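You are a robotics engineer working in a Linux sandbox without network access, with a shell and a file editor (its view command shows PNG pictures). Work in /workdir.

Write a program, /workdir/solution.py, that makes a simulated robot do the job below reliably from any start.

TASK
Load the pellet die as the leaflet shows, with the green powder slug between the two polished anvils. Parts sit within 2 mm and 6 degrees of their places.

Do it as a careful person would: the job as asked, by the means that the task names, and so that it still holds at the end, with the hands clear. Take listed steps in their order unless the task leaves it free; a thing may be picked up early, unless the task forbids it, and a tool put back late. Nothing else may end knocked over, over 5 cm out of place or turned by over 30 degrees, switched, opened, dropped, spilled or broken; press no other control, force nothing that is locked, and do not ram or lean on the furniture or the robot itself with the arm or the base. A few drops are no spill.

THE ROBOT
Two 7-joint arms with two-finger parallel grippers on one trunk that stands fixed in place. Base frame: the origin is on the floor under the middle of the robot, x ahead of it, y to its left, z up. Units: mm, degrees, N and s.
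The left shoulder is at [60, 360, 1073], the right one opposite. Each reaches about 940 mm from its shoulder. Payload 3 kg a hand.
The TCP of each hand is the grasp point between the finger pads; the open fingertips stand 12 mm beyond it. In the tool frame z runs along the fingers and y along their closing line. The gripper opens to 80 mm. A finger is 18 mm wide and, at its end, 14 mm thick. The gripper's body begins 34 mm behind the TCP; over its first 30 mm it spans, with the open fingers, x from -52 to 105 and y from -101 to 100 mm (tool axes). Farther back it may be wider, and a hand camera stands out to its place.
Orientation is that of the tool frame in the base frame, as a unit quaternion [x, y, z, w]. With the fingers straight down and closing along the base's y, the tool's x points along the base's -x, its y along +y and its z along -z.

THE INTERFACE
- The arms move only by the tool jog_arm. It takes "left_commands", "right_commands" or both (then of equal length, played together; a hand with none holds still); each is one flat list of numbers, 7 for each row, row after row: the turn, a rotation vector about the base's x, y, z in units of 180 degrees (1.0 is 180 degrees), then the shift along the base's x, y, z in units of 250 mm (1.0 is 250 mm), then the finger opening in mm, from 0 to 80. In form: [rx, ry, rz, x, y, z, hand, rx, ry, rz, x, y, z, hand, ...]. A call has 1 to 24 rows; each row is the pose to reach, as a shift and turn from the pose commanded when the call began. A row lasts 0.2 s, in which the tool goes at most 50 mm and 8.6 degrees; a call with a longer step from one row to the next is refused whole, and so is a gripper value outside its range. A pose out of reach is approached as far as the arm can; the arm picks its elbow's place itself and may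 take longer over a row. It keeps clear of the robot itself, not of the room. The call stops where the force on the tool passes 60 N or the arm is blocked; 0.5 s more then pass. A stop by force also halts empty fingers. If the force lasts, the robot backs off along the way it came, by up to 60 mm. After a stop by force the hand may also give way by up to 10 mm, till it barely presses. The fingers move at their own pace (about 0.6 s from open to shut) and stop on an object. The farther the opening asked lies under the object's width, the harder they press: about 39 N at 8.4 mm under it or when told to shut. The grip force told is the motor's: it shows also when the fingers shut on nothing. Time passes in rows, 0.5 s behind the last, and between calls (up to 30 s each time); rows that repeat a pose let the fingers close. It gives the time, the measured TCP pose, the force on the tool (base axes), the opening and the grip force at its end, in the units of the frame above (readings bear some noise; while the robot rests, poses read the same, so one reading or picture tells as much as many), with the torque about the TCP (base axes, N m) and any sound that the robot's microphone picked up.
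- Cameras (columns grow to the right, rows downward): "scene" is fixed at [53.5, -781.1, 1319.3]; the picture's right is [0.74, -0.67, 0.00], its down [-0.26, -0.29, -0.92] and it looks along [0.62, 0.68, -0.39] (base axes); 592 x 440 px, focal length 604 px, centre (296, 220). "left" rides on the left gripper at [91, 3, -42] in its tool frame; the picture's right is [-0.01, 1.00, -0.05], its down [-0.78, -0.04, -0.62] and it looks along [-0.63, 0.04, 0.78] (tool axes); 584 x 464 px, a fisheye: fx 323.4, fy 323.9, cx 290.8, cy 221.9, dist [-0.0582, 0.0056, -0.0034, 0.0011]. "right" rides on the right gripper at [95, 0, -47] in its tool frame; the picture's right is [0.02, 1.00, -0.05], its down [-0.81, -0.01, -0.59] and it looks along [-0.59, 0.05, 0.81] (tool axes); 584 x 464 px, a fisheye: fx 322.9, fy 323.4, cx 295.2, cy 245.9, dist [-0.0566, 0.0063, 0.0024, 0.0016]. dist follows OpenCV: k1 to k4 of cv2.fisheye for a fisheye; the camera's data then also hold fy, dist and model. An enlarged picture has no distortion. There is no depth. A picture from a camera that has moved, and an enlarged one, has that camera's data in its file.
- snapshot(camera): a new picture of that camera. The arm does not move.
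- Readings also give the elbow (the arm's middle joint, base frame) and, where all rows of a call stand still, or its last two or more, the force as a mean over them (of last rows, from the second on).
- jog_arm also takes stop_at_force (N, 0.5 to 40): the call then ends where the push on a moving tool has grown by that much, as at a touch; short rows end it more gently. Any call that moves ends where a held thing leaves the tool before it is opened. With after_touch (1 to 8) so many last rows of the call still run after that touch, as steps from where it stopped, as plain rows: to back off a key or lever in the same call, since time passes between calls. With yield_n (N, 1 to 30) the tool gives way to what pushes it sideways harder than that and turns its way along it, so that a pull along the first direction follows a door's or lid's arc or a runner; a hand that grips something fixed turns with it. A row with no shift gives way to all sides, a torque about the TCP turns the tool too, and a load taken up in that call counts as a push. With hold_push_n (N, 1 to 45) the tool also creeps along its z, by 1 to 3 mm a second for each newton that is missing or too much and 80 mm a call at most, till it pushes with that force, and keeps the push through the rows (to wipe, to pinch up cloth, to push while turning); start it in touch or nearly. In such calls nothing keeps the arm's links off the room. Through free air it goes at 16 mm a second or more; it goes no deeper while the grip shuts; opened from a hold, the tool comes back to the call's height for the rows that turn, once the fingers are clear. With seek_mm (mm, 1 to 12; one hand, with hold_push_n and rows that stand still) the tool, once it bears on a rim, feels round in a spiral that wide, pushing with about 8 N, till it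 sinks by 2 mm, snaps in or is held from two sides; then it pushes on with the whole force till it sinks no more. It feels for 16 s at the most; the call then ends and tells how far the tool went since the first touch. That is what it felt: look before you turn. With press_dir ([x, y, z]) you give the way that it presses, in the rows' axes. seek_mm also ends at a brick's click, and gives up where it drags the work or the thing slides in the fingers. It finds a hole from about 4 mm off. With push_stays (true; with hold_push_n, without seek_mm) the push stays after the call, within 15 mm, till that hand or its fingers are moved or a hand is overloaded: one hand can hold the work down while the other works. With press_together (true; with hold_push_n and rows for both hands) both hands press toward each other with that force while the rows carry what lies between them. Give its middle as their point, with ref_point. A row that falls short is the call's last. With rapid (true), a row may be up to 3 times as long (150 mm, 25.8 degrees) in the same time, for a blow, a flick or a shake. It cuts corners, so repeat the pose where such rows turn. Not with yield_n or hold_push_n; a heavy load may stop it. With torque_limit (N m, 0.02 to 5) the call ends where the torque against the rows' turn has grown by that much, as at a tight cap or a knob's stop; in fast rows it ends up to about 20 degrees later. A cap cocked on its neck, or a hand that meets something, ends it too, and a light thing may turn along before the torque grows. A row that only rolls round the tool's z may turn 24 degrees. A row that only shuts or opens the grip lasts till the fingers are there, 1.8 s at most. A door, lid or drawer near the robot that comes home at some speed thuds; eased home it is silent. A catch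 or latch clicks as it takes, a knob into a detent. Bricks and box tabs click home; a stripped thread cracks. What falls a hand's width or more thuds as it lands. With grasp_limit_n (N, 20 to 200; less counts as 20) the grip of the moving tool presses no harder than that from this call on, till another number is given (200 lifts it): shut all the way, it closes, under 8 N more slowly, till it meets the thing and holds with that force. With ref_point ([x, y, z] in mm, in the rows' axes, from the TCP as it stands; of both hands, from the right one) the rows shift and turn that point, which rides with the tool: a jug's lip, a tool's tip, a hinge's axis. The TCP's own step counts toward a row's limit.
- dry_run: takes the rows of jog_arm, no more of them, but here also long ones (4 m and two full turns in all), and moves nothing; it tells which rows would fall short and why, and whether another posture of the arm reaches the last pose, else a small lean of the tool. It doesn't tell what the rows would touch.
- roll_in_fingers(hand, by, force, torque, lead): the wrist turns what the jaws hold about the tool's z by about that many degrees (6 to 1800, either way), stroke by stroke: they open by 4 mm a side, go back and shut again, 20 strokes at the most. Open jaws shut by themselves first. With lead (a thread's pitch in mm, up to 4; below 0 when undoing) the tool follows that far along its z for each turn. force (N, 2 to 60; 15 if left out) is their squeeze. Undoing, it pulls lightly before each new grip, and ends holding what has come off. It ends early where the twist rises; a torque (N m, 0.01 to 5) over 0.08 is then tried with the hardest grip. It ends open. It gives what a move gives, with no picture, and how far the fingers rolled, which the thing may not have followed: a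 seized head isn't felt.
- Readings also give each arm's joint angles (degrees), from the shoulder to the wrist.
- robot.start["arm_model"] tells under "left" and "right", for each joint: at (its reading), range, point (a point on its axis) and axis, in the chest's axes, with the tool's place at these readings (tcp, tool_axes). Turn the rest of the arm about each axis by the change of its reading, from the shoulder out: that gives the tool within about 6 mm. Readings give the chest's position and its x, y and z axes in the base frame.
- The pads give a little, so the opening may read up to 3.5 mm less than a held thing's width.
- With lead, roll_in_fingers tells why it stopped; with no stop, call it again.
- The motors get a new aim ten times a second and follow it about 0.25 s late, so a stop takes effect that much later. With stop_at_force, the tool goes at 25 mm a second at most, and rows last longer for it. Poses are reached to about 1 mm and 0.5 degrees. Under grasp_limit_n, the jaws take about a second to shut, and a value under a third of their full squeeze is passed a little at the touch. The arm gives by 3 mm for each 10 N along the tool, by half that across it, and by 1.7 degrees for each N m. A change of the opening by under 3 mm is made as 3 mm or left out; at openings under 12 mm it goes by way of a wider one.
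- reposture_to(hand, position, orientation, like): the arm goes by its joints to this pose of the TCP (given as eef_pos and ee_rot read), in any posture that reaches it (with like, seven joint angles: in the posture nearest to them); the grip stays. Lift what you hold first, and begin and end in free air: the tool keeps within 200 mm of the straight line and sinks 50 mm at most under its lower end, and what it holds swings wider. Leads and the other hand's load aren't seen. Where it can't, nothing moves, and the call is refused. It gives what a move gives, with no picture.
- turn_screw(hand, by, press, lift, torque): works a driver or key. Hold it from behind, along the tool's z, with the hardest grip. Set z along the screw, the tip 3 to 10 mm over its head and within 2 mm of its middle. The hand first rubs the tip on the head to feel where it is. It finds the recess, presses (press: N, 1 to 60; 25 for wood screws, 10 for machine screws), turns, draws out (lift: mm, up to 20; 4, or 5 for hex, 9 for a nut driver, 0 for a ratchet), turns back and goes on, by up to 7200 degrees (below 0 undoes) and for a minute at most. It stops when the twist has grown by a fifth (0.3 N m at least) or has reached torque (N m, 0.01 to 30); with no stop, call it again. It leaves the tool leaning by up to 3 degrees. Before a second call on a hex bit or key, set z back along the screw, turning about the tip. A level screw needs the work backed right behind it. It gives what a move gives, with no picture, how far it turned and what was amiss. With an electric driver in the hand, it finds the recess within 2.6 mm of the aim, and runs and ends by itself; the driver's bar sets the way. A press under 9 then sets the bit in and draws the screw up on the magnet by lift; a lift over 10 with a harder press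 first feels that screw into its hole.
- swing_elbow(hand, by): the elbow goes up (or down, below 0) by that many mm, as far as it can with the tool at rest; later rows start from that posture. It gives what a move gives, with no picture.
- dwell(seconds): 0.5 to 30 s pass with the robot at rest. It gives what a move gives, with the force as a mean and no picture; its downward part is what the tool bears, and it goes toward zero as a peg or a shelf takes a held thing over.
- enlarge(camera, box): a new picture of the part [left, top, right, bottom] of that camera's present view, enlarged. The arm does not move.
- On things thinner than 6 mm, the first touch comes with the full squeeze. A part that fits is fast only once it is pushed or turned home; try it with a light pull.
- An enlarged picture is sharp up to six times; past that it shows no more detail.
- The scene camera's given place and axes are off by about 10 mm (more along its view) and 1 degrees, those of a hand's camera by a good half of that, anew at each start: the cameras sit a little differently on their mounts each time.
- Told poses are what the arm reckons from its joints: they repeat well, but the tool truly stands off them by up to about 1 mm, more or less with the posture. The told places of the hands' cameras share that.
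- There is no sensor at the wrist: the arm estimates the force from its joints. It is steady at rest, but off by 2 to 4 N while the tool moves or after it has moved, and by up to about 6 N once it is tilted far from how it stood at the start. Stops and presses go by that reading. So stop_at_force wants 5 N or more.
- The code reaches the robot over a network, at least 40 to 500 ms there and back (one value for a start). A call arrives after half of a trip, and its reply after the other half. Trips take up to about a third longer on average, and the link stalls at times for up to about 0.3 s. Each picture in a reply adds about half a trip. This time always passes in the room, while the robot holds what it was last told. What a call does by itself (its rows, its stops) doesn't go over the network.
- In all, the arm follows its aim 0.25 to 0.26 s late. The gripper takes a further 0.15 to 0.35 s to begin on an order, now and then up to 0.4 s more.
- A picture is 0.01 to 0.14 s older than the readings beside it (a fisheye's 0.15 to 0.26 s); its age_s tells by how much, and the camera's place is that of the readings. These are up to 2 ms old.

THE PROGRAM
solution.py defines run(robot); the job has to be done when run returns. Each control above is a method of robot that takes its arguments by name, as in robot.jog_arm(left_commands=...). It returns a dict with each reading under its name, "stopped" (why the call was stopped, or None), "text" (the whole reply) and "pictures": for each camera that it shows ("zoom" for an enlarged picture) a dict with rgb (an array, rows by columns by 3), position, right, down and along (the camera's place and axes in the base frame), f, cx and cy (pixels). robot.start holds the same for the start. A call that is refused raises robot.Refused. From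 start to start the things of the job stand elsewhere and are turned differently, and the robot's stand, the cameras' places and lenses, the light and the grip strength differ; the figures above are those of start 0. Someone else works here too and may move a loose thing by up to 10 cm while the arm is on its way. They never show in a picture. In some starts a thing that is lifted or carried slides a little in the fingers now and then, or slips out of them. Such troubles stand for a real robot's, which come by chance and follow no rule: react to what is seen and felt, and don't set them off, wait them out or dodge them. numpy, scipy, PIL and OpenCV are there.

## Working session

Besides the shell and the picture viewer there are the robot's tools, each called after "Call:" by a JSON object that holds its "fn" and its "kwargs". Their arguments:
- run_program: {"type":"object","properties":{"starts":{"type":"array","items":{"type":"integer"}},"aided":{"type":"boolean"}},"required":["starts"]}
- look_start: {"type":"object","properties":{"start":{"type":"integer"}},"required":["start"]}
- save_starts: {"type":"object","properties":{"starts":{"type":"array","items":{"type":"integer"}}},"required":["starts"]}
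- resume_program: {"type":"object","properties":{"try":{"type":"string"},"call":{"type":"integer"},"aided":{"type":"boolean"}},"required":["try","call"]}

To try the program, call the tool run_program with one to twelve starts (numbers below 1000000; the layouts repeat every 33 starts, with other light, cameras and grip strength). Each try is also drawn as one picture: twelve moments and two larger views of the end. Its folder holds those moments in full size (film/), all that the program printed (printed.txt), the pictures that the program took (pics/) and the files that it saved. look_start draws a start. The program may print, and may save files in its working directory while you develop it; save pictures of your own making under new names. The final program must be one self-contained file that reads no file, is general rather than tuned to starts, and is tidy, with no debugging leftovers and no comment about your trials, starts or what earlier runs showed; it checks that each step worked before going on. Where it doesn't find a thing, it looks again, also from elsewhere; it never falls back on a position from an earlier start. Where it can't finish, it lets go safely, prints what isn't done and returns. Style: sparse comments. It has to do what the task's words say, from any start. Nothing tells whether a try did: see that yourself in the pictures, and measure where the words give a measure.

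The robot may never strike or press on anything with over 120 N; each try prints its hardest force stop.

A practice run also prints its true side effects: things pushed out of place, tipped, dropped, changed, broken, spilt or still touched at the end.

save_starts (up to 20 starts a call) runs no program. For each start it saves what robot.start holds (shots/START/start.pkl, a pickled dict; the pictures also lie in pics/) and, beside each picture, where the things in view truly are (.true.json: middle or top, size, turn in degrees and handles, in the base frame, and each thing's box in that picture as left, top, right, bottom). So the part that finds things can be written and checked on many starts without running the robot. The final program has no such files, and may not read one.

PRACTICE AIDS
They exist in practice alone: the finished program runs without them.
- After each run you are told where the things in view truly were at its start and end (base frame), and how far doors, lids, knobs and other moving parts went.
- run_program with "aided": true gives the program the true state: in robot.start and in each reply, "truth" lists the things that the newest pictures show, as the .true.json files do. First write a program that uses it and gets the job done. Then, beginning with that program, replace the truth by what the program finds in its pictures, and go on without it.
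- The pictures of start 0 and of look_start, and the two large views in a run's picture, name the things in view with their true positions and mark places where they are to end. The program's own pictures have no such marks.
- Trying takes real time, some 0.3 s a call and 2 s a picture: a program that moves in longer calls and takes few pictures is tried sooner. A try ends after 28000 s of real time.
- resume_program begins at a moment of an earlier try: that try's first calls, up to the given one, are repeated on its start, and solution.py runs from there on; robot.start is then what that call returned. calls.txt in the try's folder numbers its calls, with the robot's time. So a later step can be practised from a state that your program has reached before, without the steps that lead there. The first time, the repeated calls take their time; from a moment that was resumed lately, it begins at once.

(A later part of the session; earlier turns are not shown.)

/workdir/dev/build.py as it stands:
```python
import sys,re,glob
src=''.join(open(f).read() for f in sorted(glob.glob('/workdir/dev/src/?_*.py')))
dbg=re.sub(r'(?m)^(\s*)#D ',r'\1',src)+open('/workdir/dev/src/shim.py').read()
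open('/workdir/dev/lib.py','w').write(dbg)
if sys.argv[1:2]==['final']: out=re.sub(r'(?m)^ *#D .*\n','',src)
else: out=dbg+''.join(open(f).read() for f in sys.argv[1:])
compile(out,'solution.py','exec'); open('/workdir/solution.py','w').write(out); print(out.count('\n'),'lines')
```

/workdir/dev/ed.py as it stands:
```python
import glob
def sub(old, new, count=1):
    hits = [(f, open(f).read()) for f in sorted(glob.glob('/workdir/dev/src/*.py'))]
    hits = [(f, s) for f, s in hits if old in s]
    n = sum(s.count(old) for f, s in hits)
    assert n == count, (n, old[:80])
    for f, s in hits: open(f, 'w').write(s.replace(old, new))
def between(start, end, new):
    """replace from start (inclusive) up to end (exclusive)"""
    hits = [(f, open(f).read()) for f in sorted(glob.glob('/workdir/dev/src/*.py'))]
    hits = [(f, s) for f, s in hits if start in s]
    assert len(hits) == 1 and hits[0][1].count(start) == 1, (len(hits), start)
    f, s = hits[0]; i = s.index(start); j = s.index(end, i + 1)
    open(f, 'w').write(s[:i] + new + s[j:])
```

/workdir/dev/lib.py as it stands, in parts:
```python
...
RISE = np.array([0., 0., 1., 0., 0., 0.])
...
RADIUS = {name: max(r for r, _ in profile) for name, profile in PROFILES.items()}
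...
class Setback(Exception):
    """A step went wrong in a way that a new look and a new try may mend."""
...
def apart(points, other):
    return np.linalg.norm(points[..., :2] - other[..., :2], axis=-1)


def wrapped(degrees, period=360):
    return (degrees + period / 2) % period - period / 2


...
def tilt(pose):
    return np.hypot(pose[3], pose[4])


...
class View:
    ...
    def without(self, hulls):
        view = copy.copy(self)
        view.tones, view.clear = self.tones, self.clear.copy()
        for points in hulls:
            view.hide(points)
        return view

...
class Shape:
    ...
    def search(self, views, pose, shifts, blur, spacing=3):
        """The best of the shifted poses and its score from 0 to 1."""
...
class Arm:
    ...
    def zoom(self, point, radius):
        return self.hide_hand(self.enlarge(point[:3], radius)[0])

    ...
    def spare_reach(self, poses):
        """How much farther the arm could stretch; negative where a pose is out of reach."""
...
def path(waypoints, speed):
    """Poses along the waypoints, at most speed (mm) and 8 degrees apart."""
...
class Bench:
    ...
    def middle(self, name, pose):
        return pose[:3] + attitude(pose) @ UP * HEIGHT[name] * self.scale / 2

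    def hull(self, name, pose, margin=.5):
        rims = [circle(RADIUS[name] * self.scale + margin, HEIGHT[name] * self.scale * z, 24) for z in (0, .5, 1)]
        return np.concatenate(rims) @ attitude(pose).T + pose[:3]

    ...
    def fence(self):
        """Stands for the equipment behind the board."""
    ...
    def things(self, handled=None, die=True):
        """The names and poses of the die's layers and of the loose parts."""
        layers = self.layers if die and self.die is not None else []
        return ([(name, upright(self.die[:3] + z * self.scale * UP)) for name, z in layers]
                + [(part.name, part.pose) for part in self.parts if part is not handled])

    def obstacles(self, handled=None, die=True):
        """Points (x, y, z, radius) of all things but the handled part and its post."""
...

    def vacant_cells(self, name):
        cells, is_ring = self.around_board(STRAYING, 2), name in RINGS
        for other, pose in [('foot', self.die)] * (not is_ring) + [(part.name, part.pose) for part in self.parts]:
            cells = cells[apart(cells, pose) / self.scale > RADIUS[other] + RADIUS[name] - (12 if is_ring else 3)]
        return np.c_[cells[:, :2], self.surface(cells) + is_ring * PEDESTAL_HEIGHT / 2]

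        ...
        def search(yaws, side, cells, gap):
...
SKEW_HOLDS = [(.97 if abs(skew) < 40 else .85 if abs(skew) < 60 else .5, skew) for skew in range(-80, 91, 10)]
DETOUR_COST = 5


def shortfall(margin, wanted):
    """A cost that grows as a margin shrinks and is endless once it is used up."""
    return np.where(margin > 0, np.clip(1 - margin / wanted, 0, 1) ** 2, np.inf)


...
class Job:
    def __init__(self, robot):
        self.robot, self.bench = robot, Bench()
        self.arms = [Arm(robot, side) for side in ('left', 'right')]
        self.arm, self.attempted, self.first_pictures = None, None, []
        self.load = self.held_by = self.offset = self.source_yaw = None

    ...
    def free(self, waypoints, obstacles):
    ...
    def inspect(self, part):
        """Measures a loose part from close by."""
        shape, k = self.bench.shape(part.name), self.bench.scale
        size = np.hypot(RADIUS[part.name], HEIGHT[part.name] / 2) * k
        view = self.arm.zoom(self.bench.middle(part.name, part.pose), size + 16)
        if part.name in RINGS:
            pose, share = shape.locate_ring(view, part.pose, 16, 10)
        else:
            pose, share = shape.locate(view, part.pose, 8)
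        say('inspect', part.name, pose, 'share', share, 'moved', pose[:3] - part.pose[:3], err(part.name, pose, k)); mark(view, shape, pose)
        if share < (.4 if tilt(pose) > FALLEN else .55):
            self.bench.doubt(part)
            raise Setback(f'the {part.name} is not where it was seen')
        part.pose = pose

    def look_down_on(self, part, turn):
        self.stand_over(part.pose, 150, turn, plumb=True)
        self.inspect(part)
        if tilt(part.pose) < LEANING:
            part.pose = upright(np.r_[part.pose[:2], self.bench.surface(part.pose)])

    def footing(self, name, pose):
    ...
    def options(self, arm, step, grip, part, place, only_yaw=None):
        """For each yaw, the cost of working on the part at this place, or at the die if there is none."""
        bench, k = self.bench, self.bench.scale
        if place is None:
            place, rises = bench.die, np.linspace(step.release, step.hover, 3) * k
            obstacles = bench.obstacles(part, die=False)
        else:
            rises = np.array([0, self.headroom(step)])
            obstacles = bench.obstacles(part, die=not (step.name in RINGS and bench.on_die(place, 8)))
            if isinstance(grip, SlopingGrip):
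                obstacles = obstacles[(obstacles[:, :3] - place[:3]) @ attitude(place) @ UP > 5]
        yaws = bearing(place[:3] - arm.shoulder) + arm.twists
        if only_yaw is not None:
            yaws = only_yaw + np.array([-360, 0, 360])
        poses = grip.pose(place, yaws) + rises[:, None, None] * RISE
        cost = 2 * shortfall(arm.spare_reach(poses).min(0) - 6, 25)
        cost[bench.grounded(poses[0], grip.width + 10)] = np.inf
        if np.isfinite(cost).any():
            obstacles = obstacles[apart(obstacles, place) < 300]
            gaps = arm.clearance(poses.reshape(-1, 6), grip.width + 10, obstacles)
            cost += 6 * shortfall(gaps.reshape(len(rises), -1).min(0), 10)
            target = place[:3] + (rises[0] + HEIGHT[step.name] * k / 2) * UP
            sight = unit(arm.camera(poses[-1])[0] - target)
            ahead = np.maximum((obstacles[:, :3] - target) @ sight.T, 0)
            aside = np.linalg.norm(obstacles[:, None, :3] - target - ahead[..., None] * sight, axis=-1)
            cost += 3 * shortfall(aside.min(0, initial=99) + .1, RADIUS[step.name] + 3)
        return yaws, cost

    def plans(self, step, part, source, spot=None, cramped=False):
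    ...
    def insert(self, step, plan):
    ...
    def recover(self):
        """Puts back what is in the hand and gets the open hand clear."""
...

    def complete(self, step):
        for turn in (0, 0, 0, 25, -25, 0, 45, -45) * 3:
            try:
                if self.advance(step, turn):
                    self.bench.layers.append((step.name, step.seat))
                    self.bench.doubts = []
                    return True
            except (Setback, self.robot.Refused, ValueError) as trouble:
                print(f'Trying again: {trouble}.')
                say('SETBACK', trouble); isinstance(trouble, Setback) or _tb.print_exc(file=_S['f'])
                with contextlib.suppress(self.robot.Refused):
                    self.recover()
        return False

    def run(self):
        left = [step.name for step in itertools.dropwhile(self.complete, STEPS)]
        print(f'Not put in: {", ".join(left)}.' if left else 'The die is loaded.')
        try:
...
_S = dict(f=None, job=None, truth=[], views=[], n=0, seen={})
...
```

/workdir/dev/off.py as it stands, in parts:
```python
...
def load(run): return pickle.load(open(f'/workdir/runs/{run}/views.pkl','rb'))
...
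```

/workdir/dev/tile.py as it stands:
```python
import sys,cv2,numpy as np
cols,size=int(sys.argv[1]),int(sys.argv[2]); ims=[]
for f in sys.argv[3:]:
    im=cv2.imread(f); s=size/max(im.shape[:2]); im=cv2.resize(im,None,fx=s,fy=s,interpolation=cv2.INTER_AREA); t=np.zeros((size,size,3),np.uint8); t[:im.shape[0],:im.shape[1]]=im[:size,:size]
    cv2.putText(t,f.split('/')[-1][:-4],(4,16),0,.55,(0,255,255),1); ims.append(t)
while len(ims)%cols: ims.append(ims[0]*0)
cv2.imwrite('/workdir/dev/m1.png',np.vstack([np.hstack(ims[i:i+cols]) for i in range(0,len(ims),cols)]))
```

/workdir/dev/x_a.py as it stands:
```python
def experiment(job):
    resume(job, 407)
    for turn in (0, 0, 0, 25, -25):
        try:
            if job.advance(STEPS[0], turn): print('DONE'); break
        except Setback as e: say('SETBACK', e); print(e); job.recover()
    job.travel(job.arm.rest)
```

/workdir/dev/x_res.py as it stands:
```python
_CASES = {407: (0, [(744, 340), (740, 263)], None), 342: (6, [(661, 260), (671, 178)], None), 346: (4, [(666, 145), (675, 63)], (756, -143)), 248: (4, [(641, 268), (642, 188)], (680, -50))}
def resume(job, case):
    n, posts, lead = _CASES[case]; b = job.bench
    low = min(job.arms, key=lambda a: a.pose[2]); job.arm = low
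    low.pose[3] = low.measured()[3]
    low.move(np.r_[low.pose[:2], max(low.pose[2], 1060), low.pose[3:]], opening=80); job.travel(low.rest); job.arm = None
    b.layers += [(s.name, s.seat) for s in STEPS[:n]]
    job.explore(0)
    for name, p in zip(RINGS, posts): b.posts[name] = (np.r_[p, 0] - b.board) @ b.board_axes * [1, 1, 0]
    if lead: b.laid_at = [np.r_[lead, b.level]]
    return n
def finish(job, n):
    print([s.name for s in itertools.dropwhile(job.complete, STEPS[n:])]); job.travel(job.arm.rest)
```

```bash
cd /workdir/runs/083_start410/pics && ls *.png | tr '\n' ' ' | sed 's/.png//g' | cut -c1-700; python3 ../../../dev/tile.py 5 300 $(ls *.png | sed -n '19,38p')
```

```text
000_left 000_right 000_scene 004_zoom 005_zoom 008_zoom 009_zoom 013_left 016_left 020_left 023_left 027_left 028_zoom 031_left 032_zoom 036_left 037_zoom 041_left 044_left 048_zoom 058_zoom 062_zoom 068_zoom 072_zoom 081_left 085_left 090_zoom 091_zoom 094_zoom 095_zoom 100_zoom 106_zoom 113_right 116_right 121_zoom 127_right 130_right 135_zoom 141_right 144_right 151_zoom 157_right 160_right 165_zoom 173_right 178_right 183_zoom 188_right 192_right 199_zoom 204_right 207_right 212_zoom 217_right 221_right 226_zoom 233_right 236_right 240_zoom 247_right 250_right 255_zoom 260_right 263_right 268_zoom 273_right 276_right 282_zoom 287_right 290_right 295_zoom 299_right 303_right 308_zoom 312_
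```

View /workdir/dev/m1.png

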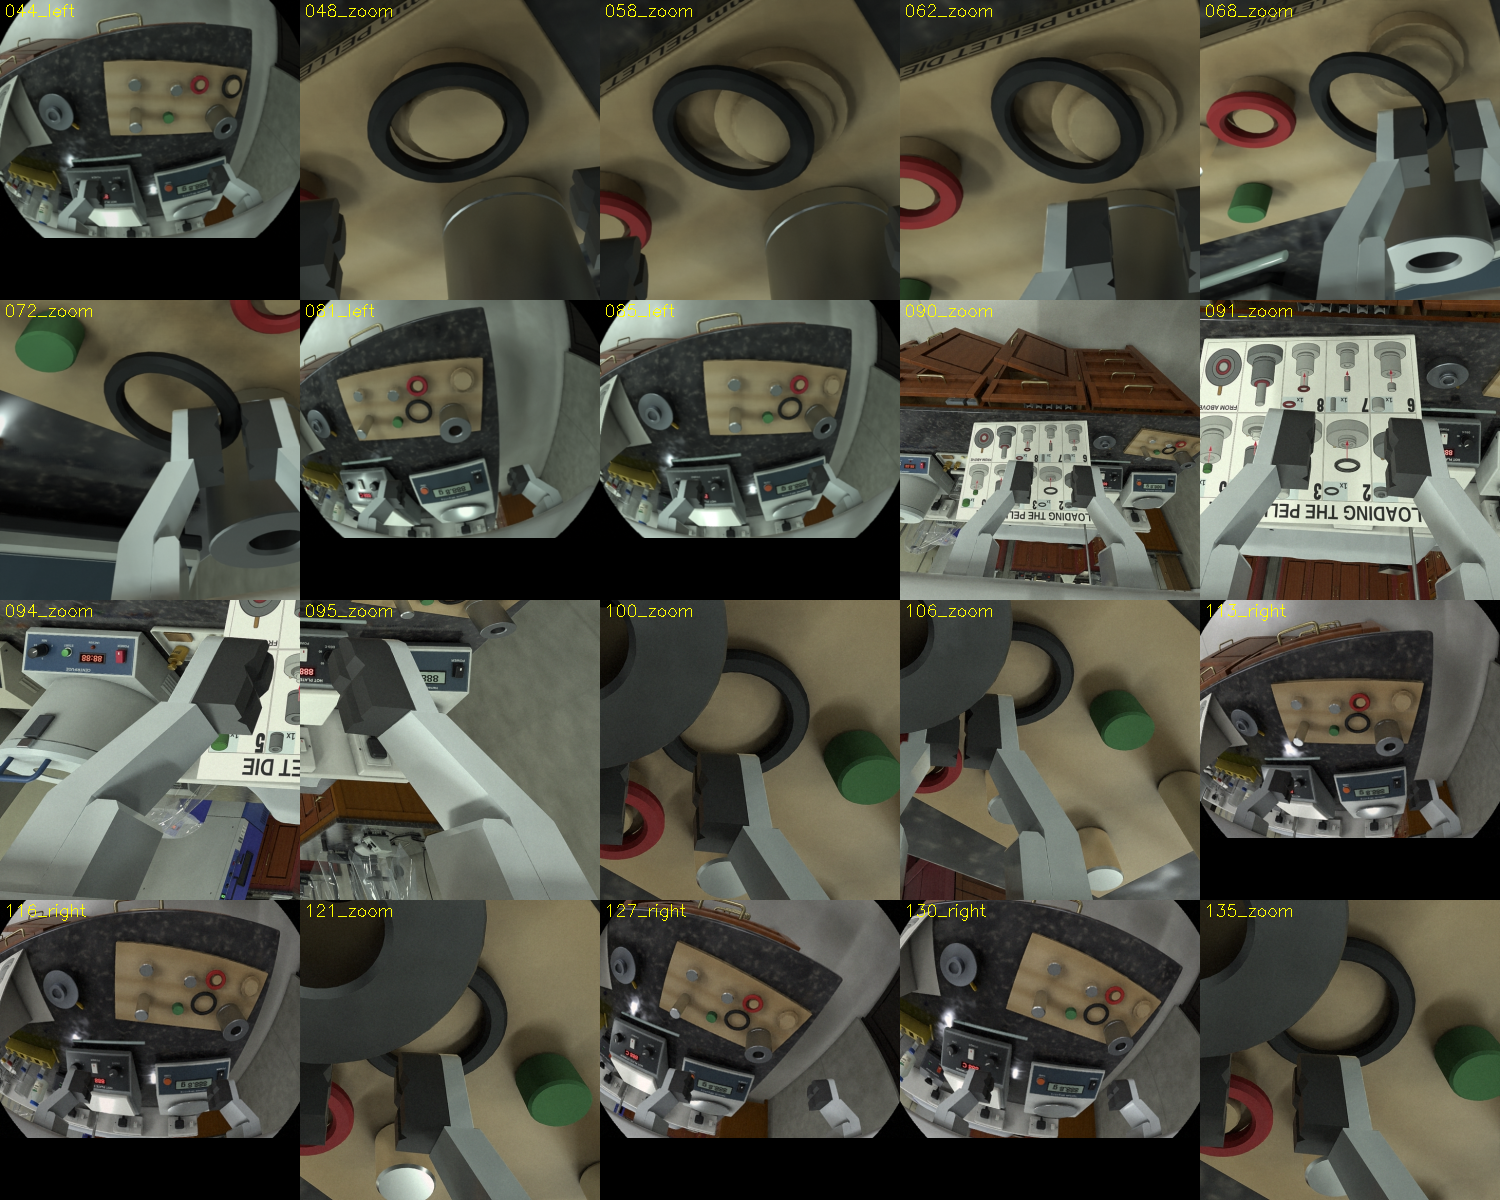

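```bash
cd /workdir/runs/083_start413 && awk '{d=$2-p; p=$2; printf "%s:%.1f%s ", $1, d, ($4=="jog_arm"?"":substr($4,1,1))}' calls.txt | cut -d' ' -f170-215; cd pics; ls *.png | sed -n '48,64p' | tr '\n' ' '; python3 ../../../dev/tile.py 4 360 $(ls *.png | sed -n '49,56p')
```

```text
170:1.0 171:0.1s 172:3.7 173:1.0 174:0.1e 175:1.1 176:1.9 177:1.6 178:1.7 179:0.0e 180:3.0 181:0.1e 182:3.3 183:1.0 184:0.1s 185:2.3 186:1.8 187:0.1s 188:2.1 189:1.0 190:0.1s 191:2.0 192:1.1 193:0.0s 194:2.0 195:1.0 196:0.1s 197:2.8 198:0.9 199:0.2e 200:4.2 201:1.0 202:0.0e 203:5.2 204:1.0 205:0.1s 206:1.9 207:1.0 208:0.1s 209:1.5 210:1.0 211:0.1s 212:1.6 213:1.0 214:0.1s 215:1.5
1061_left.png 1064_zoom.png 1068_zoom.png 1071_left.png 1077_left.png 107_zoom.png 1080_left.png 1083_left.png 1086_left.png 1093_zoom.png 1096_zoom.png 1101_zoom.png 1104_zoom.png 1108_zoom.png 1112_zoom.png 1115_zoom.png 1118_zoom.png 
```

View /workdir/dev/m1.png

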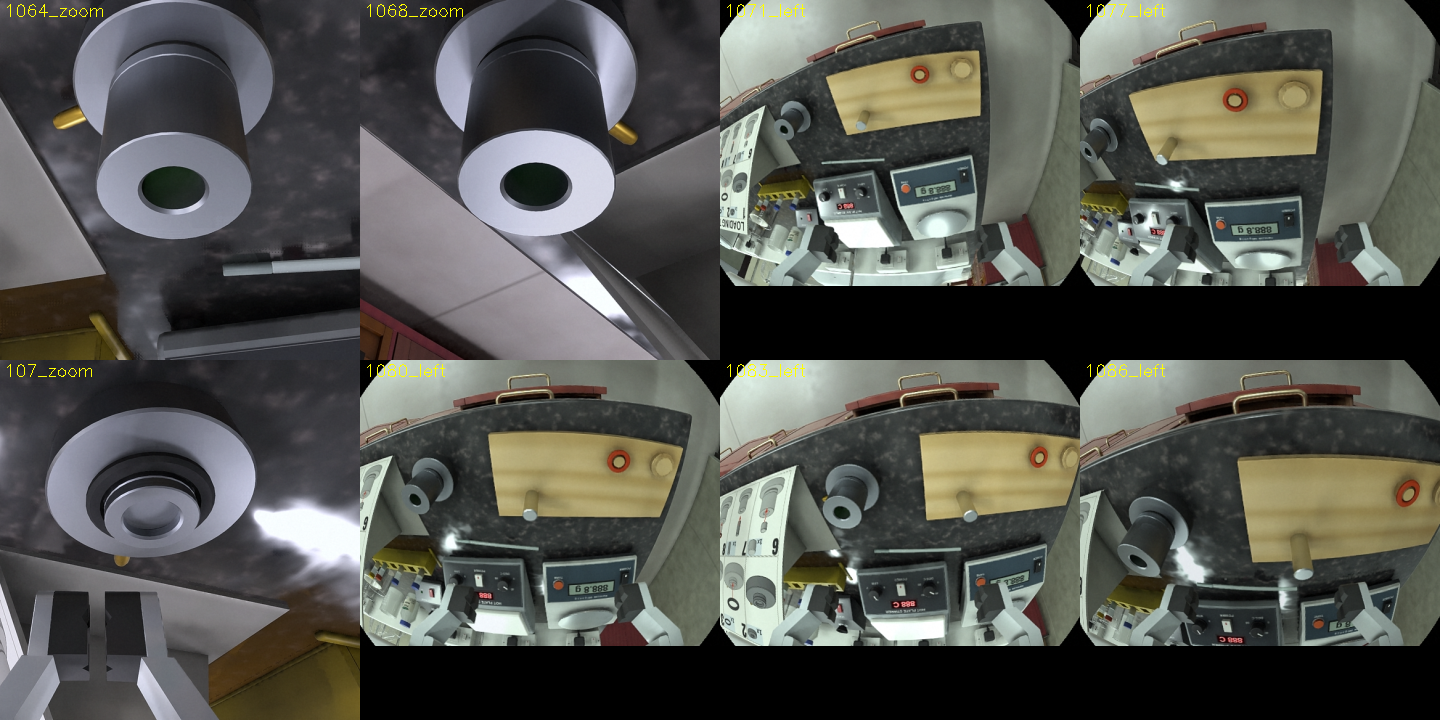

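```bash
cd /workdir/runs/083_start413/pics; n=$(head -181 ../calls.txt | grep -c "enlarge\|snapshot"); F=$(ls *.png | sort -n | sed -n "$((n+2)),$((n+4))p"); echo $F; python3 ../../../dev/tile.py 3 420 $F; for f in $F; do python3 -c "
import json,sys; d=json.load(open('${f%.png}.json')); print({k:v for k,v in d.items() if k in ('position','along','age_s')})"; done; cd /workdir; grep -h "slipped" runs/0[4-8]*/printed.txt | sort | uniq -c; ls -d runs/0[4-8]*/ | wc -l
```

```text
210_zoom.png 212_zoom.png 215_left.png
{'position': [591.9, 218.6, 932.7], 'along': [0.2921, -0.5419, -0.7881], 'age_s': 0.234}
{'position': [630.7, 30.4, 1002.2], 'along': [0.2955, -0.5348, -0.7916], 'age_s': 0.246}
{'position': [559.1, 80.4, 1100.3], 'along': [0.6137, -0.006, -0.7895], 'age_s': 0.244}
      3     raise Setback(f'the {name} slipped out of the fingers')
      3 <run_path>.Setback: the large ring slipped out of the fingers
      6 Trying again: the anvil slipped out of the fingers.
      5 Trying again: the barrel slipped out of the fingers.
     13 Trying again: the large ring slipped out of the fingers.
      3 Trying again: the plunger slipped out of the fingers.
      2 Trying again: the slug slipped out of the fingers.
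     25 Trying again: the small ring slipped out of the fingers.
126
```

View /workdir/dev/m1.png

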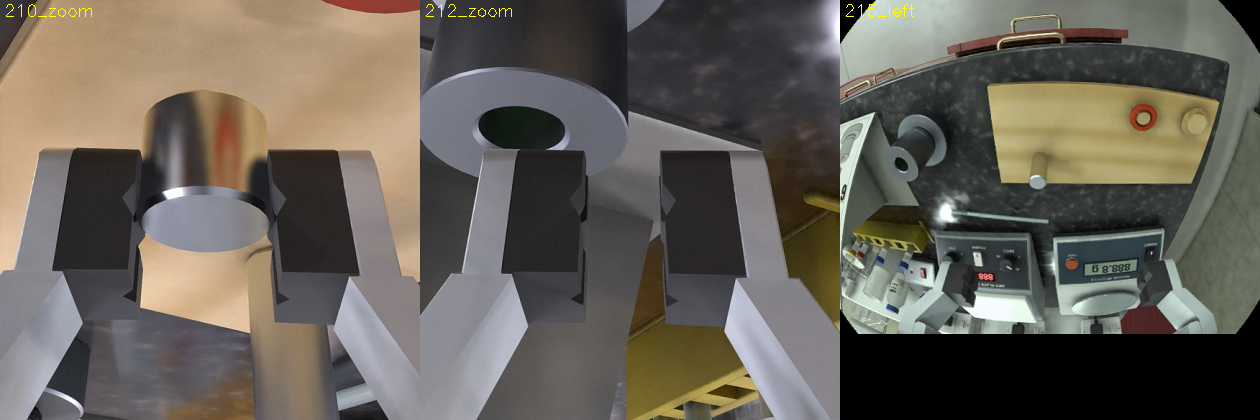

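```bash
cd /workdir/dev && python3 - <<'E'
from ed import *
sub('''    def vacant_cells(self, name):
''','''    def unscreened(self, view, part):
        """The view with the things that stand in front of the part blanked out."""
        return view.without(self.hull(name, pose, 2) for name, pose in self.things(part)[1:]
                            if apart(pose, view.eye) < apart(part.pose, view.eye))

    def vacant_cells(self, name):
''')
sub('''        view = self.arm.zoom(self.bench.middle(part.name, part.pose), size + 16)
''','''        view = self.bench.unscreened(self.arm.zoom(self.bench.middle(part.name, part.pose), size + 16), part)
''')
sub("self.arm, self.attempted, self.first_pictures = None, None, []","self.arm, self.attempted, self.first_pictures, self.poor_stands = None, None, [], []")
sub('''            cost += 3 * shortfall(aside.min(0, initial=99) + .1, RADIUS[step.name] + 3)
        return yaws, cost
''','''            cost += 5 * shortfall(aside.min(0, initial=99) + .1, RADIUS[step.name] + 3)
        failures = sum((apart(poses[0], stand) < 20) & (abs(wrapped(yaws - stand[3])) < 25)
                       for stand in self.poor_stands)
        return yaws, cost + 2 * np.maximum(failures - 1, 0)
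''')
sub('''        self.inspect(part)
        if apart(part.pose, seen_at) > 5 or tilt(part.pose - seen_at) > 8:
            raise Setback(f'the {part.name} lies otherwise than it seemed')
''','''        self.poor_stands.append(self.arm.pose)
        self.inspect(part)
        if apart(part.pose, seen_at) > 5 or tilt(part.pose - seen_at) > 8:
            raise Setback(f'the {part.name} lies otherwise than it seemed')
        self.poor_stands.pop()
''')
sub("                    self.bench.doubts = []\n","                    self.bench.doubts, self.poor_stands = [], []\n")
sub('''    def complete(self, step):
''','''    def complete(self, step):
        troubles = Counter()
''')
sub('''                    self.recover()
        return False
''','''                    self.recover()
                troubles[str(trouble)] += 1
                if troubles[str(trouble)] == PATIENCE:
                    break
        return False
''')
sub("DETOUR_COST = 5\n","DETOUR_COST = 5\nPATIENCE = 8\n")
E
sed -i 's/^_CASES = {/_CASES = {410: (0, [(738, 174), (731, 101)], None), /' x_res.py; sed -i 's/resume(job, 407)/resume(job, 410)/' x_a.py; python3 build.py x_res.py x_a.py; grep -n "enlarge\|snapshot" ../runs/083_start410/calls.txt | sed -n 20,24p | tr '\n' ';'
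```

```text
1881 lines
57:57 69.8 s enlarge;60:60 75.1 s enlarge;67:67 90.9 s snapshot;70:70 94.0 s snapshot;74:74 101.9 s enlarge;
```

```bash
cd /workdir/runs/083_start411/pics && python3 ../../../dev/tile.py 6 250 $(ls *zoom.png | sort -n | sed -n '8,31p')
```

```text
(no output)
```

View /workdir/dev/m1.png

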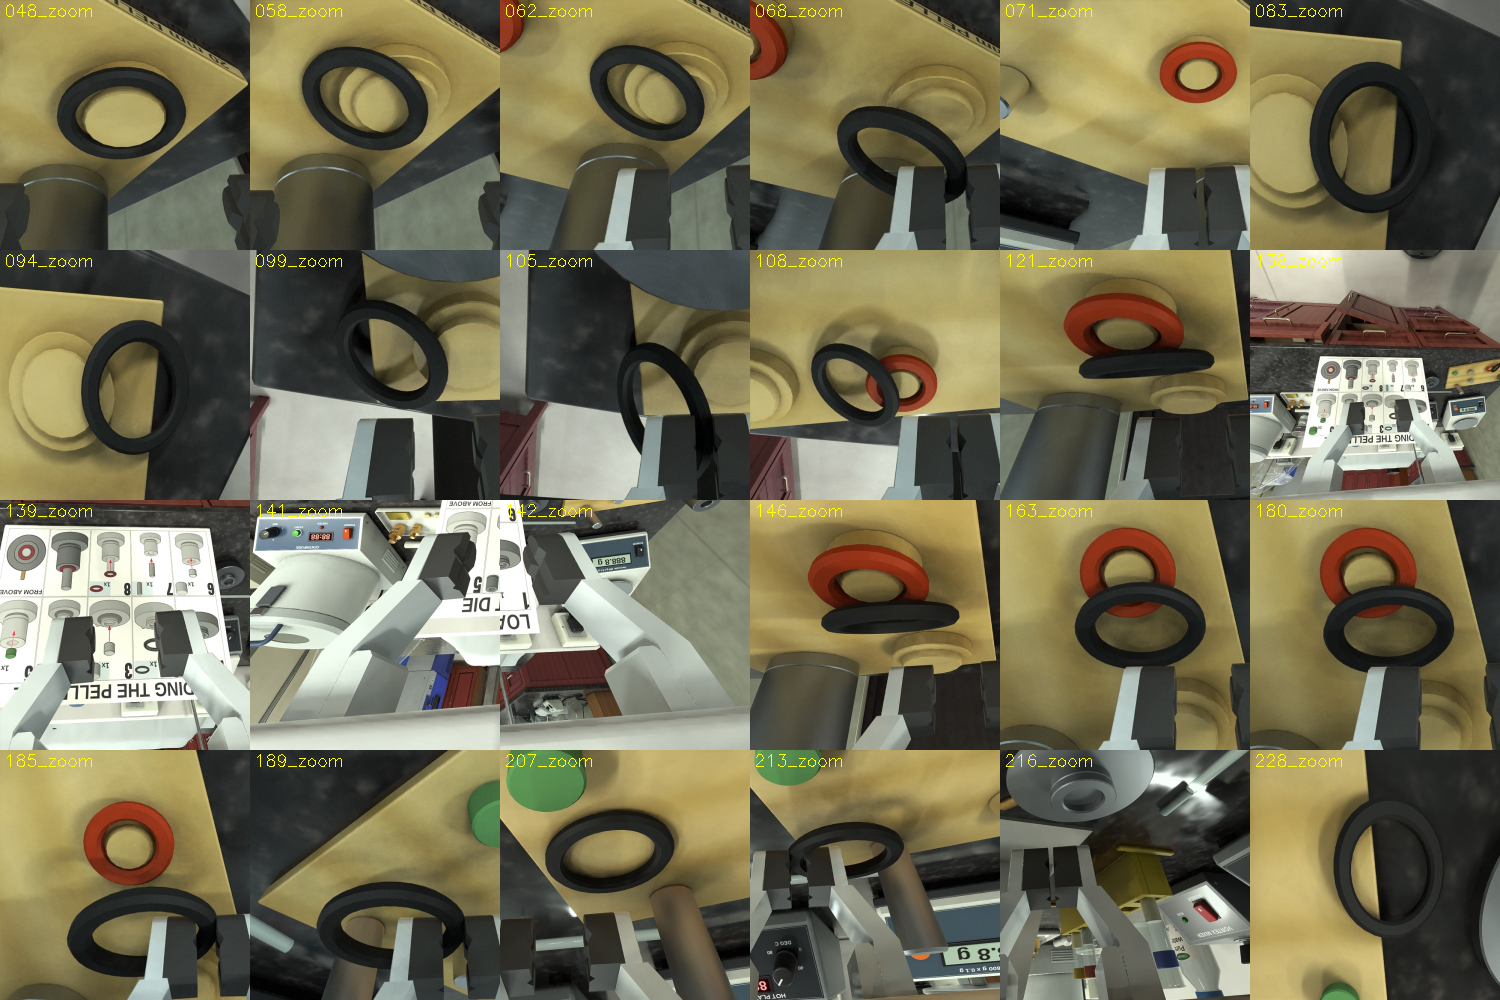

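Call:
{"fn": "resume_program", "kwargs": {"try": "083_start410", "call": 67, "aided": true}}

```text
start 410: the program ran to its end; ended at 198 s after 79 calls; force stops 0; side effects: none; picture: runs/084_start410/film.png
truly, at the start (base frame, mm): die foot middle [765.0, -175.0, 859.0], turned -51.0 degrees; large seal ring middle [738.0, 174.0, 863.0], turned -18.0 degrees; polished anvil middle [737.0, 56.0, 861.0], turned 28.0 degrees; die barrel middle [807.0, 150.0, 878.0], turned -12.0 degrees; green powder slug middle [796.0, 43.0, 859.0], turned 13.0 degrees; polished anvil middle [721.0, -13.0, 861.0], turned -32.0 degrees; long plunger middle [779.0, -18.0, 879.0], turned 136.0 degrees; small seal ring middle [731.0, 101.0, 863.0], turned 169.0 degrees; die parts board middle [768.0, 71.0, 854.0], turned -96.0 degrees
truly, at the end (base frame, mm): die foot middle [765.0, -175.0, 859.0], turned -51.0 degrees; large seal ring middle [757.0, -181.0, 867.0], turned -43.0 degrees; polished anvil middle [737.0, 56.0, 861.0], turned 28.0 degrees; die barrel middle [807.0, 150.0, 878.0], turned -12.0 degrees; green powder slug middle [796.0, 43.0, 859.0], turned 13.0 degrees; polished anvil middle [721.0, -13.0, 861.0], turned -32.0 degrees; long plunger middle [779.0, -18.0, 879.0], turned 136.0 degrees; small seal ring middle [731.0, 101.0, 863.0], turned 169.0 degrees; glass rod middle [908.0, -113.0, 846.0], turned -87.0 degrees; hot plate stirrer power switch middle [956.0, -141.0, 894.0], turned to -7.0 degrees (shut -7.0, open 7.0); hot plate stirrer speed dial middle [958.0, -195.0, 901.0], turned to 103.1 degrees (shut 0.0, open 240.0); hot plate stirrer heat dial middle [952.0, -87.0, 901.0], turned to 182.7 degrees (shut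 0.0, open 240.0); die parts board middle [768.0, 71.0, 854.0], turned -96.0 degrees; chalk suspension tube middle [996.0, -331.0, 893.0], turned -98.0 degrees; main bench first top drawer middle [810.0, -33.0, 670.0], slid to 28.7 (shut 0.0, open 370.0); die leaflet middle [783.0, -463.0, 975.0], turned -82.0 degrees
truly, parts that move: hot plate stirrer heat dial turns from 0 (shut) to 240 (open) degrees: 182.7 at the start, 182.7 to 182.7 on the way, 182.7 at the end; balance tare button slides from 0 (shut) to 3 (open) mm: -0 at the start, -0 to -0 on the way, -0 at the end; balance power switch turns from -7 (shut) to 7 (open) degrees: -7 at the start, -7 to -7 on the way, -7 at the end; hot plate stirrer power switch turns from -7 (shut) to 7 (open) degrees: -7 at the start, -7 to -7 on the way, -7 at the end; hot plate stirrer speed dial turns from 0 (shut) to 240 (open) degrees: 103.1 at the start, 103.1 to 103.1 on the way, 103.1 at the end; main bench first top drawer slides from 0 (shut) to 370 (open) mm: 28.7 at the start, 28.7 to 28.7 on the way, 28.7 at the end
DONE
  ~~~~~~~~~~^^^^^^^^^^^^^^
  File "solution.py", line 1077, in travel
    why = self.arm.follow(path(waypoints or self.route(self.arm.pose, goal), 30 if self.load else 45))
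                                            ~~~~~~~~~~^^^^^^^^^^^^^^^^^^^^^
  File "solution.py", line 1072, in route
    raise Setback('there is no free way for the hand')
<run_path>.Setback: there is no free way for the hand
```

```bash
cd /workdir && python3 dev/sum.py 84; cat > dev/ringstat.py <<'E'
import glob,re,sys,numpy as np
rows=[]
for f in sorted(glob.glob('/workdir/runs/*/out.txt')):
    if int(f.split('/')[3][:3])<int(sys.argv[1]): continue
    L=open(f).read().splitlines()
    for i,l in enumerate(L):
        w=l.split()
        if len(w)==6 and w[2]=='gripped' and float(w[5])<8:
            ins=[x for x in L[max(0,i-5):i] if ' inspect large' in x]
            if not ins: continue
            t=re.search(r'tilt (\d+)',ins[-1]); t=int(t[1]) if t else 0; t=min(t,180-t); e=re.search(r'ERR\[(.*?)\]',ins[-1]); res='ok'; t2=None
            for x in L[i+1:i+14]:
                if ' load large' in x and t2 is None: m=re.search(r'tilt (\d+)',x); t2=int(m[1]) if m else 0
                if 'SETBACK' in x and ('slipped' in x or 'between' in x): res='miss' if 'between' in x else 'slip+%d'%(int(x.split()[0])-int(w[0])); break
                if ' clings' in x or 'CLINGS' in x or 'lowered' in x or 'weigh' in x: break
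            rows.append((f.split('/')[3],t,t2,float(w[3]),float(w[4]),float(w[5]),float(e[1].split()[2]) if e else 0,res))
for name,R in (('tilted',[r for r in rows if r[1]>4]),('level',[r for r in rows if r[1]<=4])):
    print(name,len(R),'bad',sum(r[-1]!='ok' for r in R))
    for r in R:
        if r[-1]!='ok': print('  ',r)
R=[r for r in rows if r[1]>4]
for lo,hi in ((5,12),(12,17),(17,21),(21,23),(23,50)):
    S=[r for r in R if lo<=r[1]<hi]; print(lo,hi,len(S),sum(r[-1]!='ok' for r in S))
E
python3 dev/ringstat.py 30
```

```text
== 084_start410 198 #15 cpu 11.06 MB 312 | <run_path>.Setback: there is no free way for the hand
    la/r18/15 [#15 gap -7.0] CRASH <run_path>.Setback: there is no free way for the hand
tilted 124 bad 8
   ('033_start14', 19, None, 0.0, 11.8, 7.16, -1.0, 'miss')
   ('048_start73', 25, 25, 7.0, 17.9, 6.4, -0.1, 'slip+4')
   ('060_start124', 23, None, 3.0, 0.0, 6.27, -0.3, 'miss')
   ('069_start209', 24, 23, 7.1, 15.4, 6.25, -0.3, 'slip+4')
   ('070_start248', 20, 20, 7.4, 24.0, 6.81, 0.3, 'slip+2')
   ('080_start398', 21, 19, 6.8, 40.4, 6.53, 0.8, 'slip+1')
   ('080_start407', 24, None, 4.3, 0.1, 6.24, 0.1, 'miss')
   ('080_start407', 22, 19, 6.3, 45.6, 6.24, -0.5, 'slip+1')
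level 139 bad 4
   ('033_start14', 0, 0, 5.9, 27.1, 7.16, 0.2, 'slip+1')
   ('033_start21', 0, None, 0.0, 0.2, 7.21, -0.5, 'miss')
   ('056_start6', 0, 0, 7.7, 28.6, 7.3, -0.9, 'slip+8')
   ('069_start288', 0, 0, 7.4, 34.8, 7.23, 0.7, 'slip+4')
5 12 16 0
12 17 4 0
17 21 54 2
21 23 21 2
23 50 29 4
```

```bash
cd /workdir; grep "leaflet\|PLAN\|route\|lowered" runs/084_start410/out.txt | tail -12 | cut -c1-260; cat > dev/rt.py <<'E'
import sys,pickle,io; sys.path.insert(0,'/workdir/dev')
import lib; from lib import *
lib._S['f']=io.StringIO()
for f in ('x_res.py','x_a.py'): exec(open('/workdir/dev/'+f).read(),lib.__dict__)
class R:
    class Refused(Exception): pass
    def __init__(s,run): s.f=open(f'/workdir/runs/{run}/tape.pkl','rb'); s.start=pickle.load(s.f)
    def __getattr__(s,name):
        def call(**kw):
            n,k,reply=pickle.load(s.f); assert n==name
            if isinstance(reply,str): raise s.Refused(reply)
            return reply
        return call
job=lib._S['job']=Job(R(sys.argv[1]))
try: lib.experiment(job)
except Setback as e: print(e)
a,b=job.arm,job.bench
for nm,o in (('leaflet',b.leaflet),('fence',b.fence()),('all',b.obstacles())):
    print(nm,a.opening,[round(job.free([a.pose+z*RISE],o),1) for z in (0,10,30,60,100)], [round(job.free([a.pose+np.r_[-d,d,0,0,0,0]],o),1) for d in (10,20,40,60)])
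print(a.spare_reach(a.pose), b.leaflet[0], b.die)
E
python3 dev/rt.py 084_start410
```

```text
135 #7 route [728.4 -55.2 965.0 176.6 0.0 0.0] [734.7 75.6 1050.0 169.0 0.0 0.0] gap 89.43 7 [731.1 0.7 1050.0] 965.0 1050.0 0 [26.9 55.6 10.0 48.9 -8.3 76.3 31.1]
142 #9 leaflet 0.711 [782.2 -465.1 842.3] -82.00 None
142 #9 route [734.7 75.6 1050.0 169.0 0.0 0.0] [738.8 142.5 1057.3 174.1 0.0 0.0] gap 99.00 7 [734.7 75.6 1057.3] 1050.0 1057.3 0 [15.7 36.4 10.6 69.6 -6.6 74.8 15.1]
146 #10 route [738.8 142.5 1057.3 174.1 0.0 0.0] [724.0 -0.4 1057.3 180.0 0.0 0.0] gap 99.00 7 [731.8 74.2 1057.3] 1057.3 1057.3 0 [11.2 31.4 8.9 76.4 -4.9 72.8 14.3]
152 #11 PLAN large ring 15.11 right [783.7 88.3 852.3 0.0 0.0] lean 18 yaws 389.7 308.3 -21.41 None
152 #11 route [724.0 -0.4 1057.3 180.0 0.0 0.0] [360.0 400.2 1202.9 180.0 0.0 0.0] gap 99.00 7 [410.4 344.7 1202.9] 1057.3 1202.9 0 [23.2 43.3 9.4 56.7 -6.6 80.6 31.1]
163 #11 route [360.0 -399.8 1202.9 180.0 0.0 0.0] [774.8 107.9 892.3 389.7 18.0 0.0] gap 7.44 7 [727.4 49.8 892.3] 1202.9 947.3 0 [1.4 -47.1 -6.0 140.1 -4.4 86.9 -2.4]
181 #13 route [775.7 108.6 885.1 389.7 18.0 0.0] [773.0 -169.7 928.6 308.3 18.0 0.0] gap 6.08 5.65 [650.6 38.4 852.3] 912.3 928.6 0 [29.9 66.0 7.5 46.8 -10.1 49.6 -172.5]
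192 #14 lowered None [-0.1 0.2 0.2 0.1 -0.1 0.1] [-0.500 1.400 1.400] 5.20 13.50
198 #15 route [774.0 -168.7 928.9 308.3 18.0 0.0] [360.0 -399.8 1202.9 180.0 0.0 0.0] gap -7.00 7 [360.0 -399.8 1202.9] 1172.3 1202.9 2 [34.0 41.0 -20.4 84.8 -4.7 49.9 -106.5]
    why = self.arm.follow(path(waypoints or self.route(self.arm.pose, goal), 30 if self.load else 45))
  File "solution.py", line 1072, in route
DONE
there is no free way for the hand
leaflet 3 [np.float64(10.9), np.float64(5.3), np.float64(-4.9), np.float64(-7.0), np.float64(-7.0)] [np.float64(8.3), np.float64(14.1), np.float64(30.0), np.float64(47.8)]
fence 3 [np.float64(39.5), np.float64(48.1), np.float64(65.9), np.float64(90.5), np.float64(99.0)] [np.float64(44.6), np.float64(52.2), np.float64(69.3), np.float64(88.5)]
all 3 [np.float64(10.9), np.float64(5.3), np.float64(-4.9), np.float64(-7.0), np.float64(-7.0)] [np.float64(8.3), np.float64(14.1), np.float64(30.0), np.float64(46.6)]
88.73939699887376 [ 657.4 -270.5  842.3    7. ] [ 757.3 -180.5  842.4   -0.     0. ]
```

```bash
cd /workdir && wc -l dev/src/*.py && grep -n "def \|^class " dev/src/e_job.py
```

```text
  161 dev/src/a_head.py
  249 dev/src/b_vision.py
  228 dev/src/c_arm.py
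  365 dev/src/d_bench.py
  808 dev/src/e_job.py
   50 dev/src/shim.py
 1861 total
11:def shortfall(margin, wanted):
16:def cheapest(plans):
20:class Job:
21:    def __init__(self, robot):
29:    def free(self, waypoints, obstacles):
44:    def route(self, start, goal):
72:    def travel(self, goal, waypoints=None):
83:    def use(self, arm):
99:    def stand_over(self, spot, height, turn, plumb=False):
114:    def look_at(self, spot, height=215, turn=0):
118:    def look_over_board(self, turn=0):
123:    def beside_die(self):
128:    def explore(self, turn):
163:    def survey(self, turn):
181:    def leads(self, name):
195:    def search(self, name, turn):
209:    def inspect(self, part):
224:    def look_down_on(self, part, turn):
230:    def footing(self, name, pose):
234:    def check_load(self, view=None):
265:    def grips(self, step, part, source, cramped):
276:    def headroom(self, step):
279:    def options(self, arm, step, grip, part, place, only_yaw=None):
309:    def plans(self, step, part, source, spot=None, cramped=False):
329:    def plan(self, step, parts):
343:    def rightings(self, step, part, holds, tilts):
370:    def pushes(self, part):
390:    def choose(self, name, variants, costs):
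405:    def descend(self, pose):
410:    def approach(self, step, part, grip, yaw):
422:    def take(self, part, grip, hold):
428:    def pick(self, step, plan):
436:    def grasp(self, part, grip, hold):
450:    def stand_up(self, step, part):
471:    def nudge(self, part):
487:    def make_room(self, part):
502:    def lift_lightly(self, plan):
531:    def rocking(self, grip, part, yaw, side):
544:    def tip_ring(self, step, part):
551:        def costs(arm, side):
567:    def aim(self, position, yaw):
573:    def let_go(self):
577:    def clings(self, part):
585:    def set_down(self, spot, yaw):
606:    def shed_ring(self, step):
620:    def see_die(self, view, *covers):
629:    def insert(self, step, plan):
632:        def over_die(height):
666:    def stroke_down(self, step, ring):
671:        def costs(arm, grip):
686:    def seated(self, step, view):
697:    def confirm(self, step, turns=(None, 0, 50, -50)):
720:    def recover(self):
735:    def make_ready(self, step, part, turn):
749:    def advance(self, step, turn):
779:    def complete(self, step):
797:    def run(self):
806:def run(robot):
```

```bash
cd /workdir && cat dev/rt.py && cat dev/build.py && cat dev/ed.py
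```

```text
import sys,pickle,io; sys.path.insert(0,'/workdir/dev')
import lib; from lib import *
lib._S['f']=io.StringIO()
for f in ('x_res.py','x_a.py'): exec(open('/workdir/dev/'+f).read(),lib.__dict__)
class R:
    class Refused(Exception): pass
    def __init__(s,run): s.f=open(f'/workdir/runs/{run}/tape.pkl','rb'); s.start=pickle.load(s.f)
    def __getattr__(s,name):
        def call(**kw):
            n,k,reply=pickle.load(s.f); assert n==name
            if isinstance(reply,str): raise s.Refused(reply)
            return reply
        return call
job=lib._S['job']=Job(R(sys.argv[1]))
try: lib.experiment(job)
except Setback as e: print(e)
a,b=job.arm,job.bench
for nm,o in (('leaflet',b.leaflet),('fence',b.fence()),('all',b.obstacles())):
    print(nm,a.opening,[round(job.free([a.pose+z*RISE],o),1) for z in (0,10,30,60,100)], [round(job.free([a.pose+np.r_[-d,d,0,0,0,0]],o),1) for d in (10,20,40,60)])
print(a.spare_reach(a.pose), b.leaflet[0], b.die)
import sys,re,glob
src=''.join(open(f).read() for f in sorted(glob.glob('/workdir/dev/src/?_*.py')))
dbg=re.sub(r'(?m)^(\s*)#D ',r'\1',src)+open('/workdir/dev/src/shim.py').read()
open('/workdir/dev/lib.py','w').write(dbg)
if sys.argv[1:2]==['final']: out=re.sub(r'(?m)^ *#D .*\n','',src)
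else: out=dbg+''.join(open(f).read() for f in sys.argv[1:])
compile(out,'solution.py','exec'); open('/workdir/solution.py','w').write(out); print(out.count('\n'),'lines')
import glob
def sub(old, new, count=1):
    hits = [(f, open(f).read()) for f in sorted(glob.glob('/workdir/dev/src/*.py'))]
    hits = [(f, s) for f, s in hits if old in s]
    n = sum(s.count(old) for f, s in hits)
    assert n == count, (n, old[:80])
    for f, s in hits: open(f, 'w').write(s.replace(old, new))
def between(start, end, new):
    """replace from start (inclusive) up to end (exclusive)"""
    hits = [(f, open(f).read()) for f in sorted(glob.glob('/workdir/dev/src/*.py'))]
    hits = [(f, s) for f, s in hits if start in s]
    assert len(hits) == 1 and hits[0][1].count(start) == 1, (len(hits), start)
    f, s = hits[0]; i = s.index(start); j = s.index(end, i + 1)
    open(f, 'w').write(s[:i] + new + s[j:])
```

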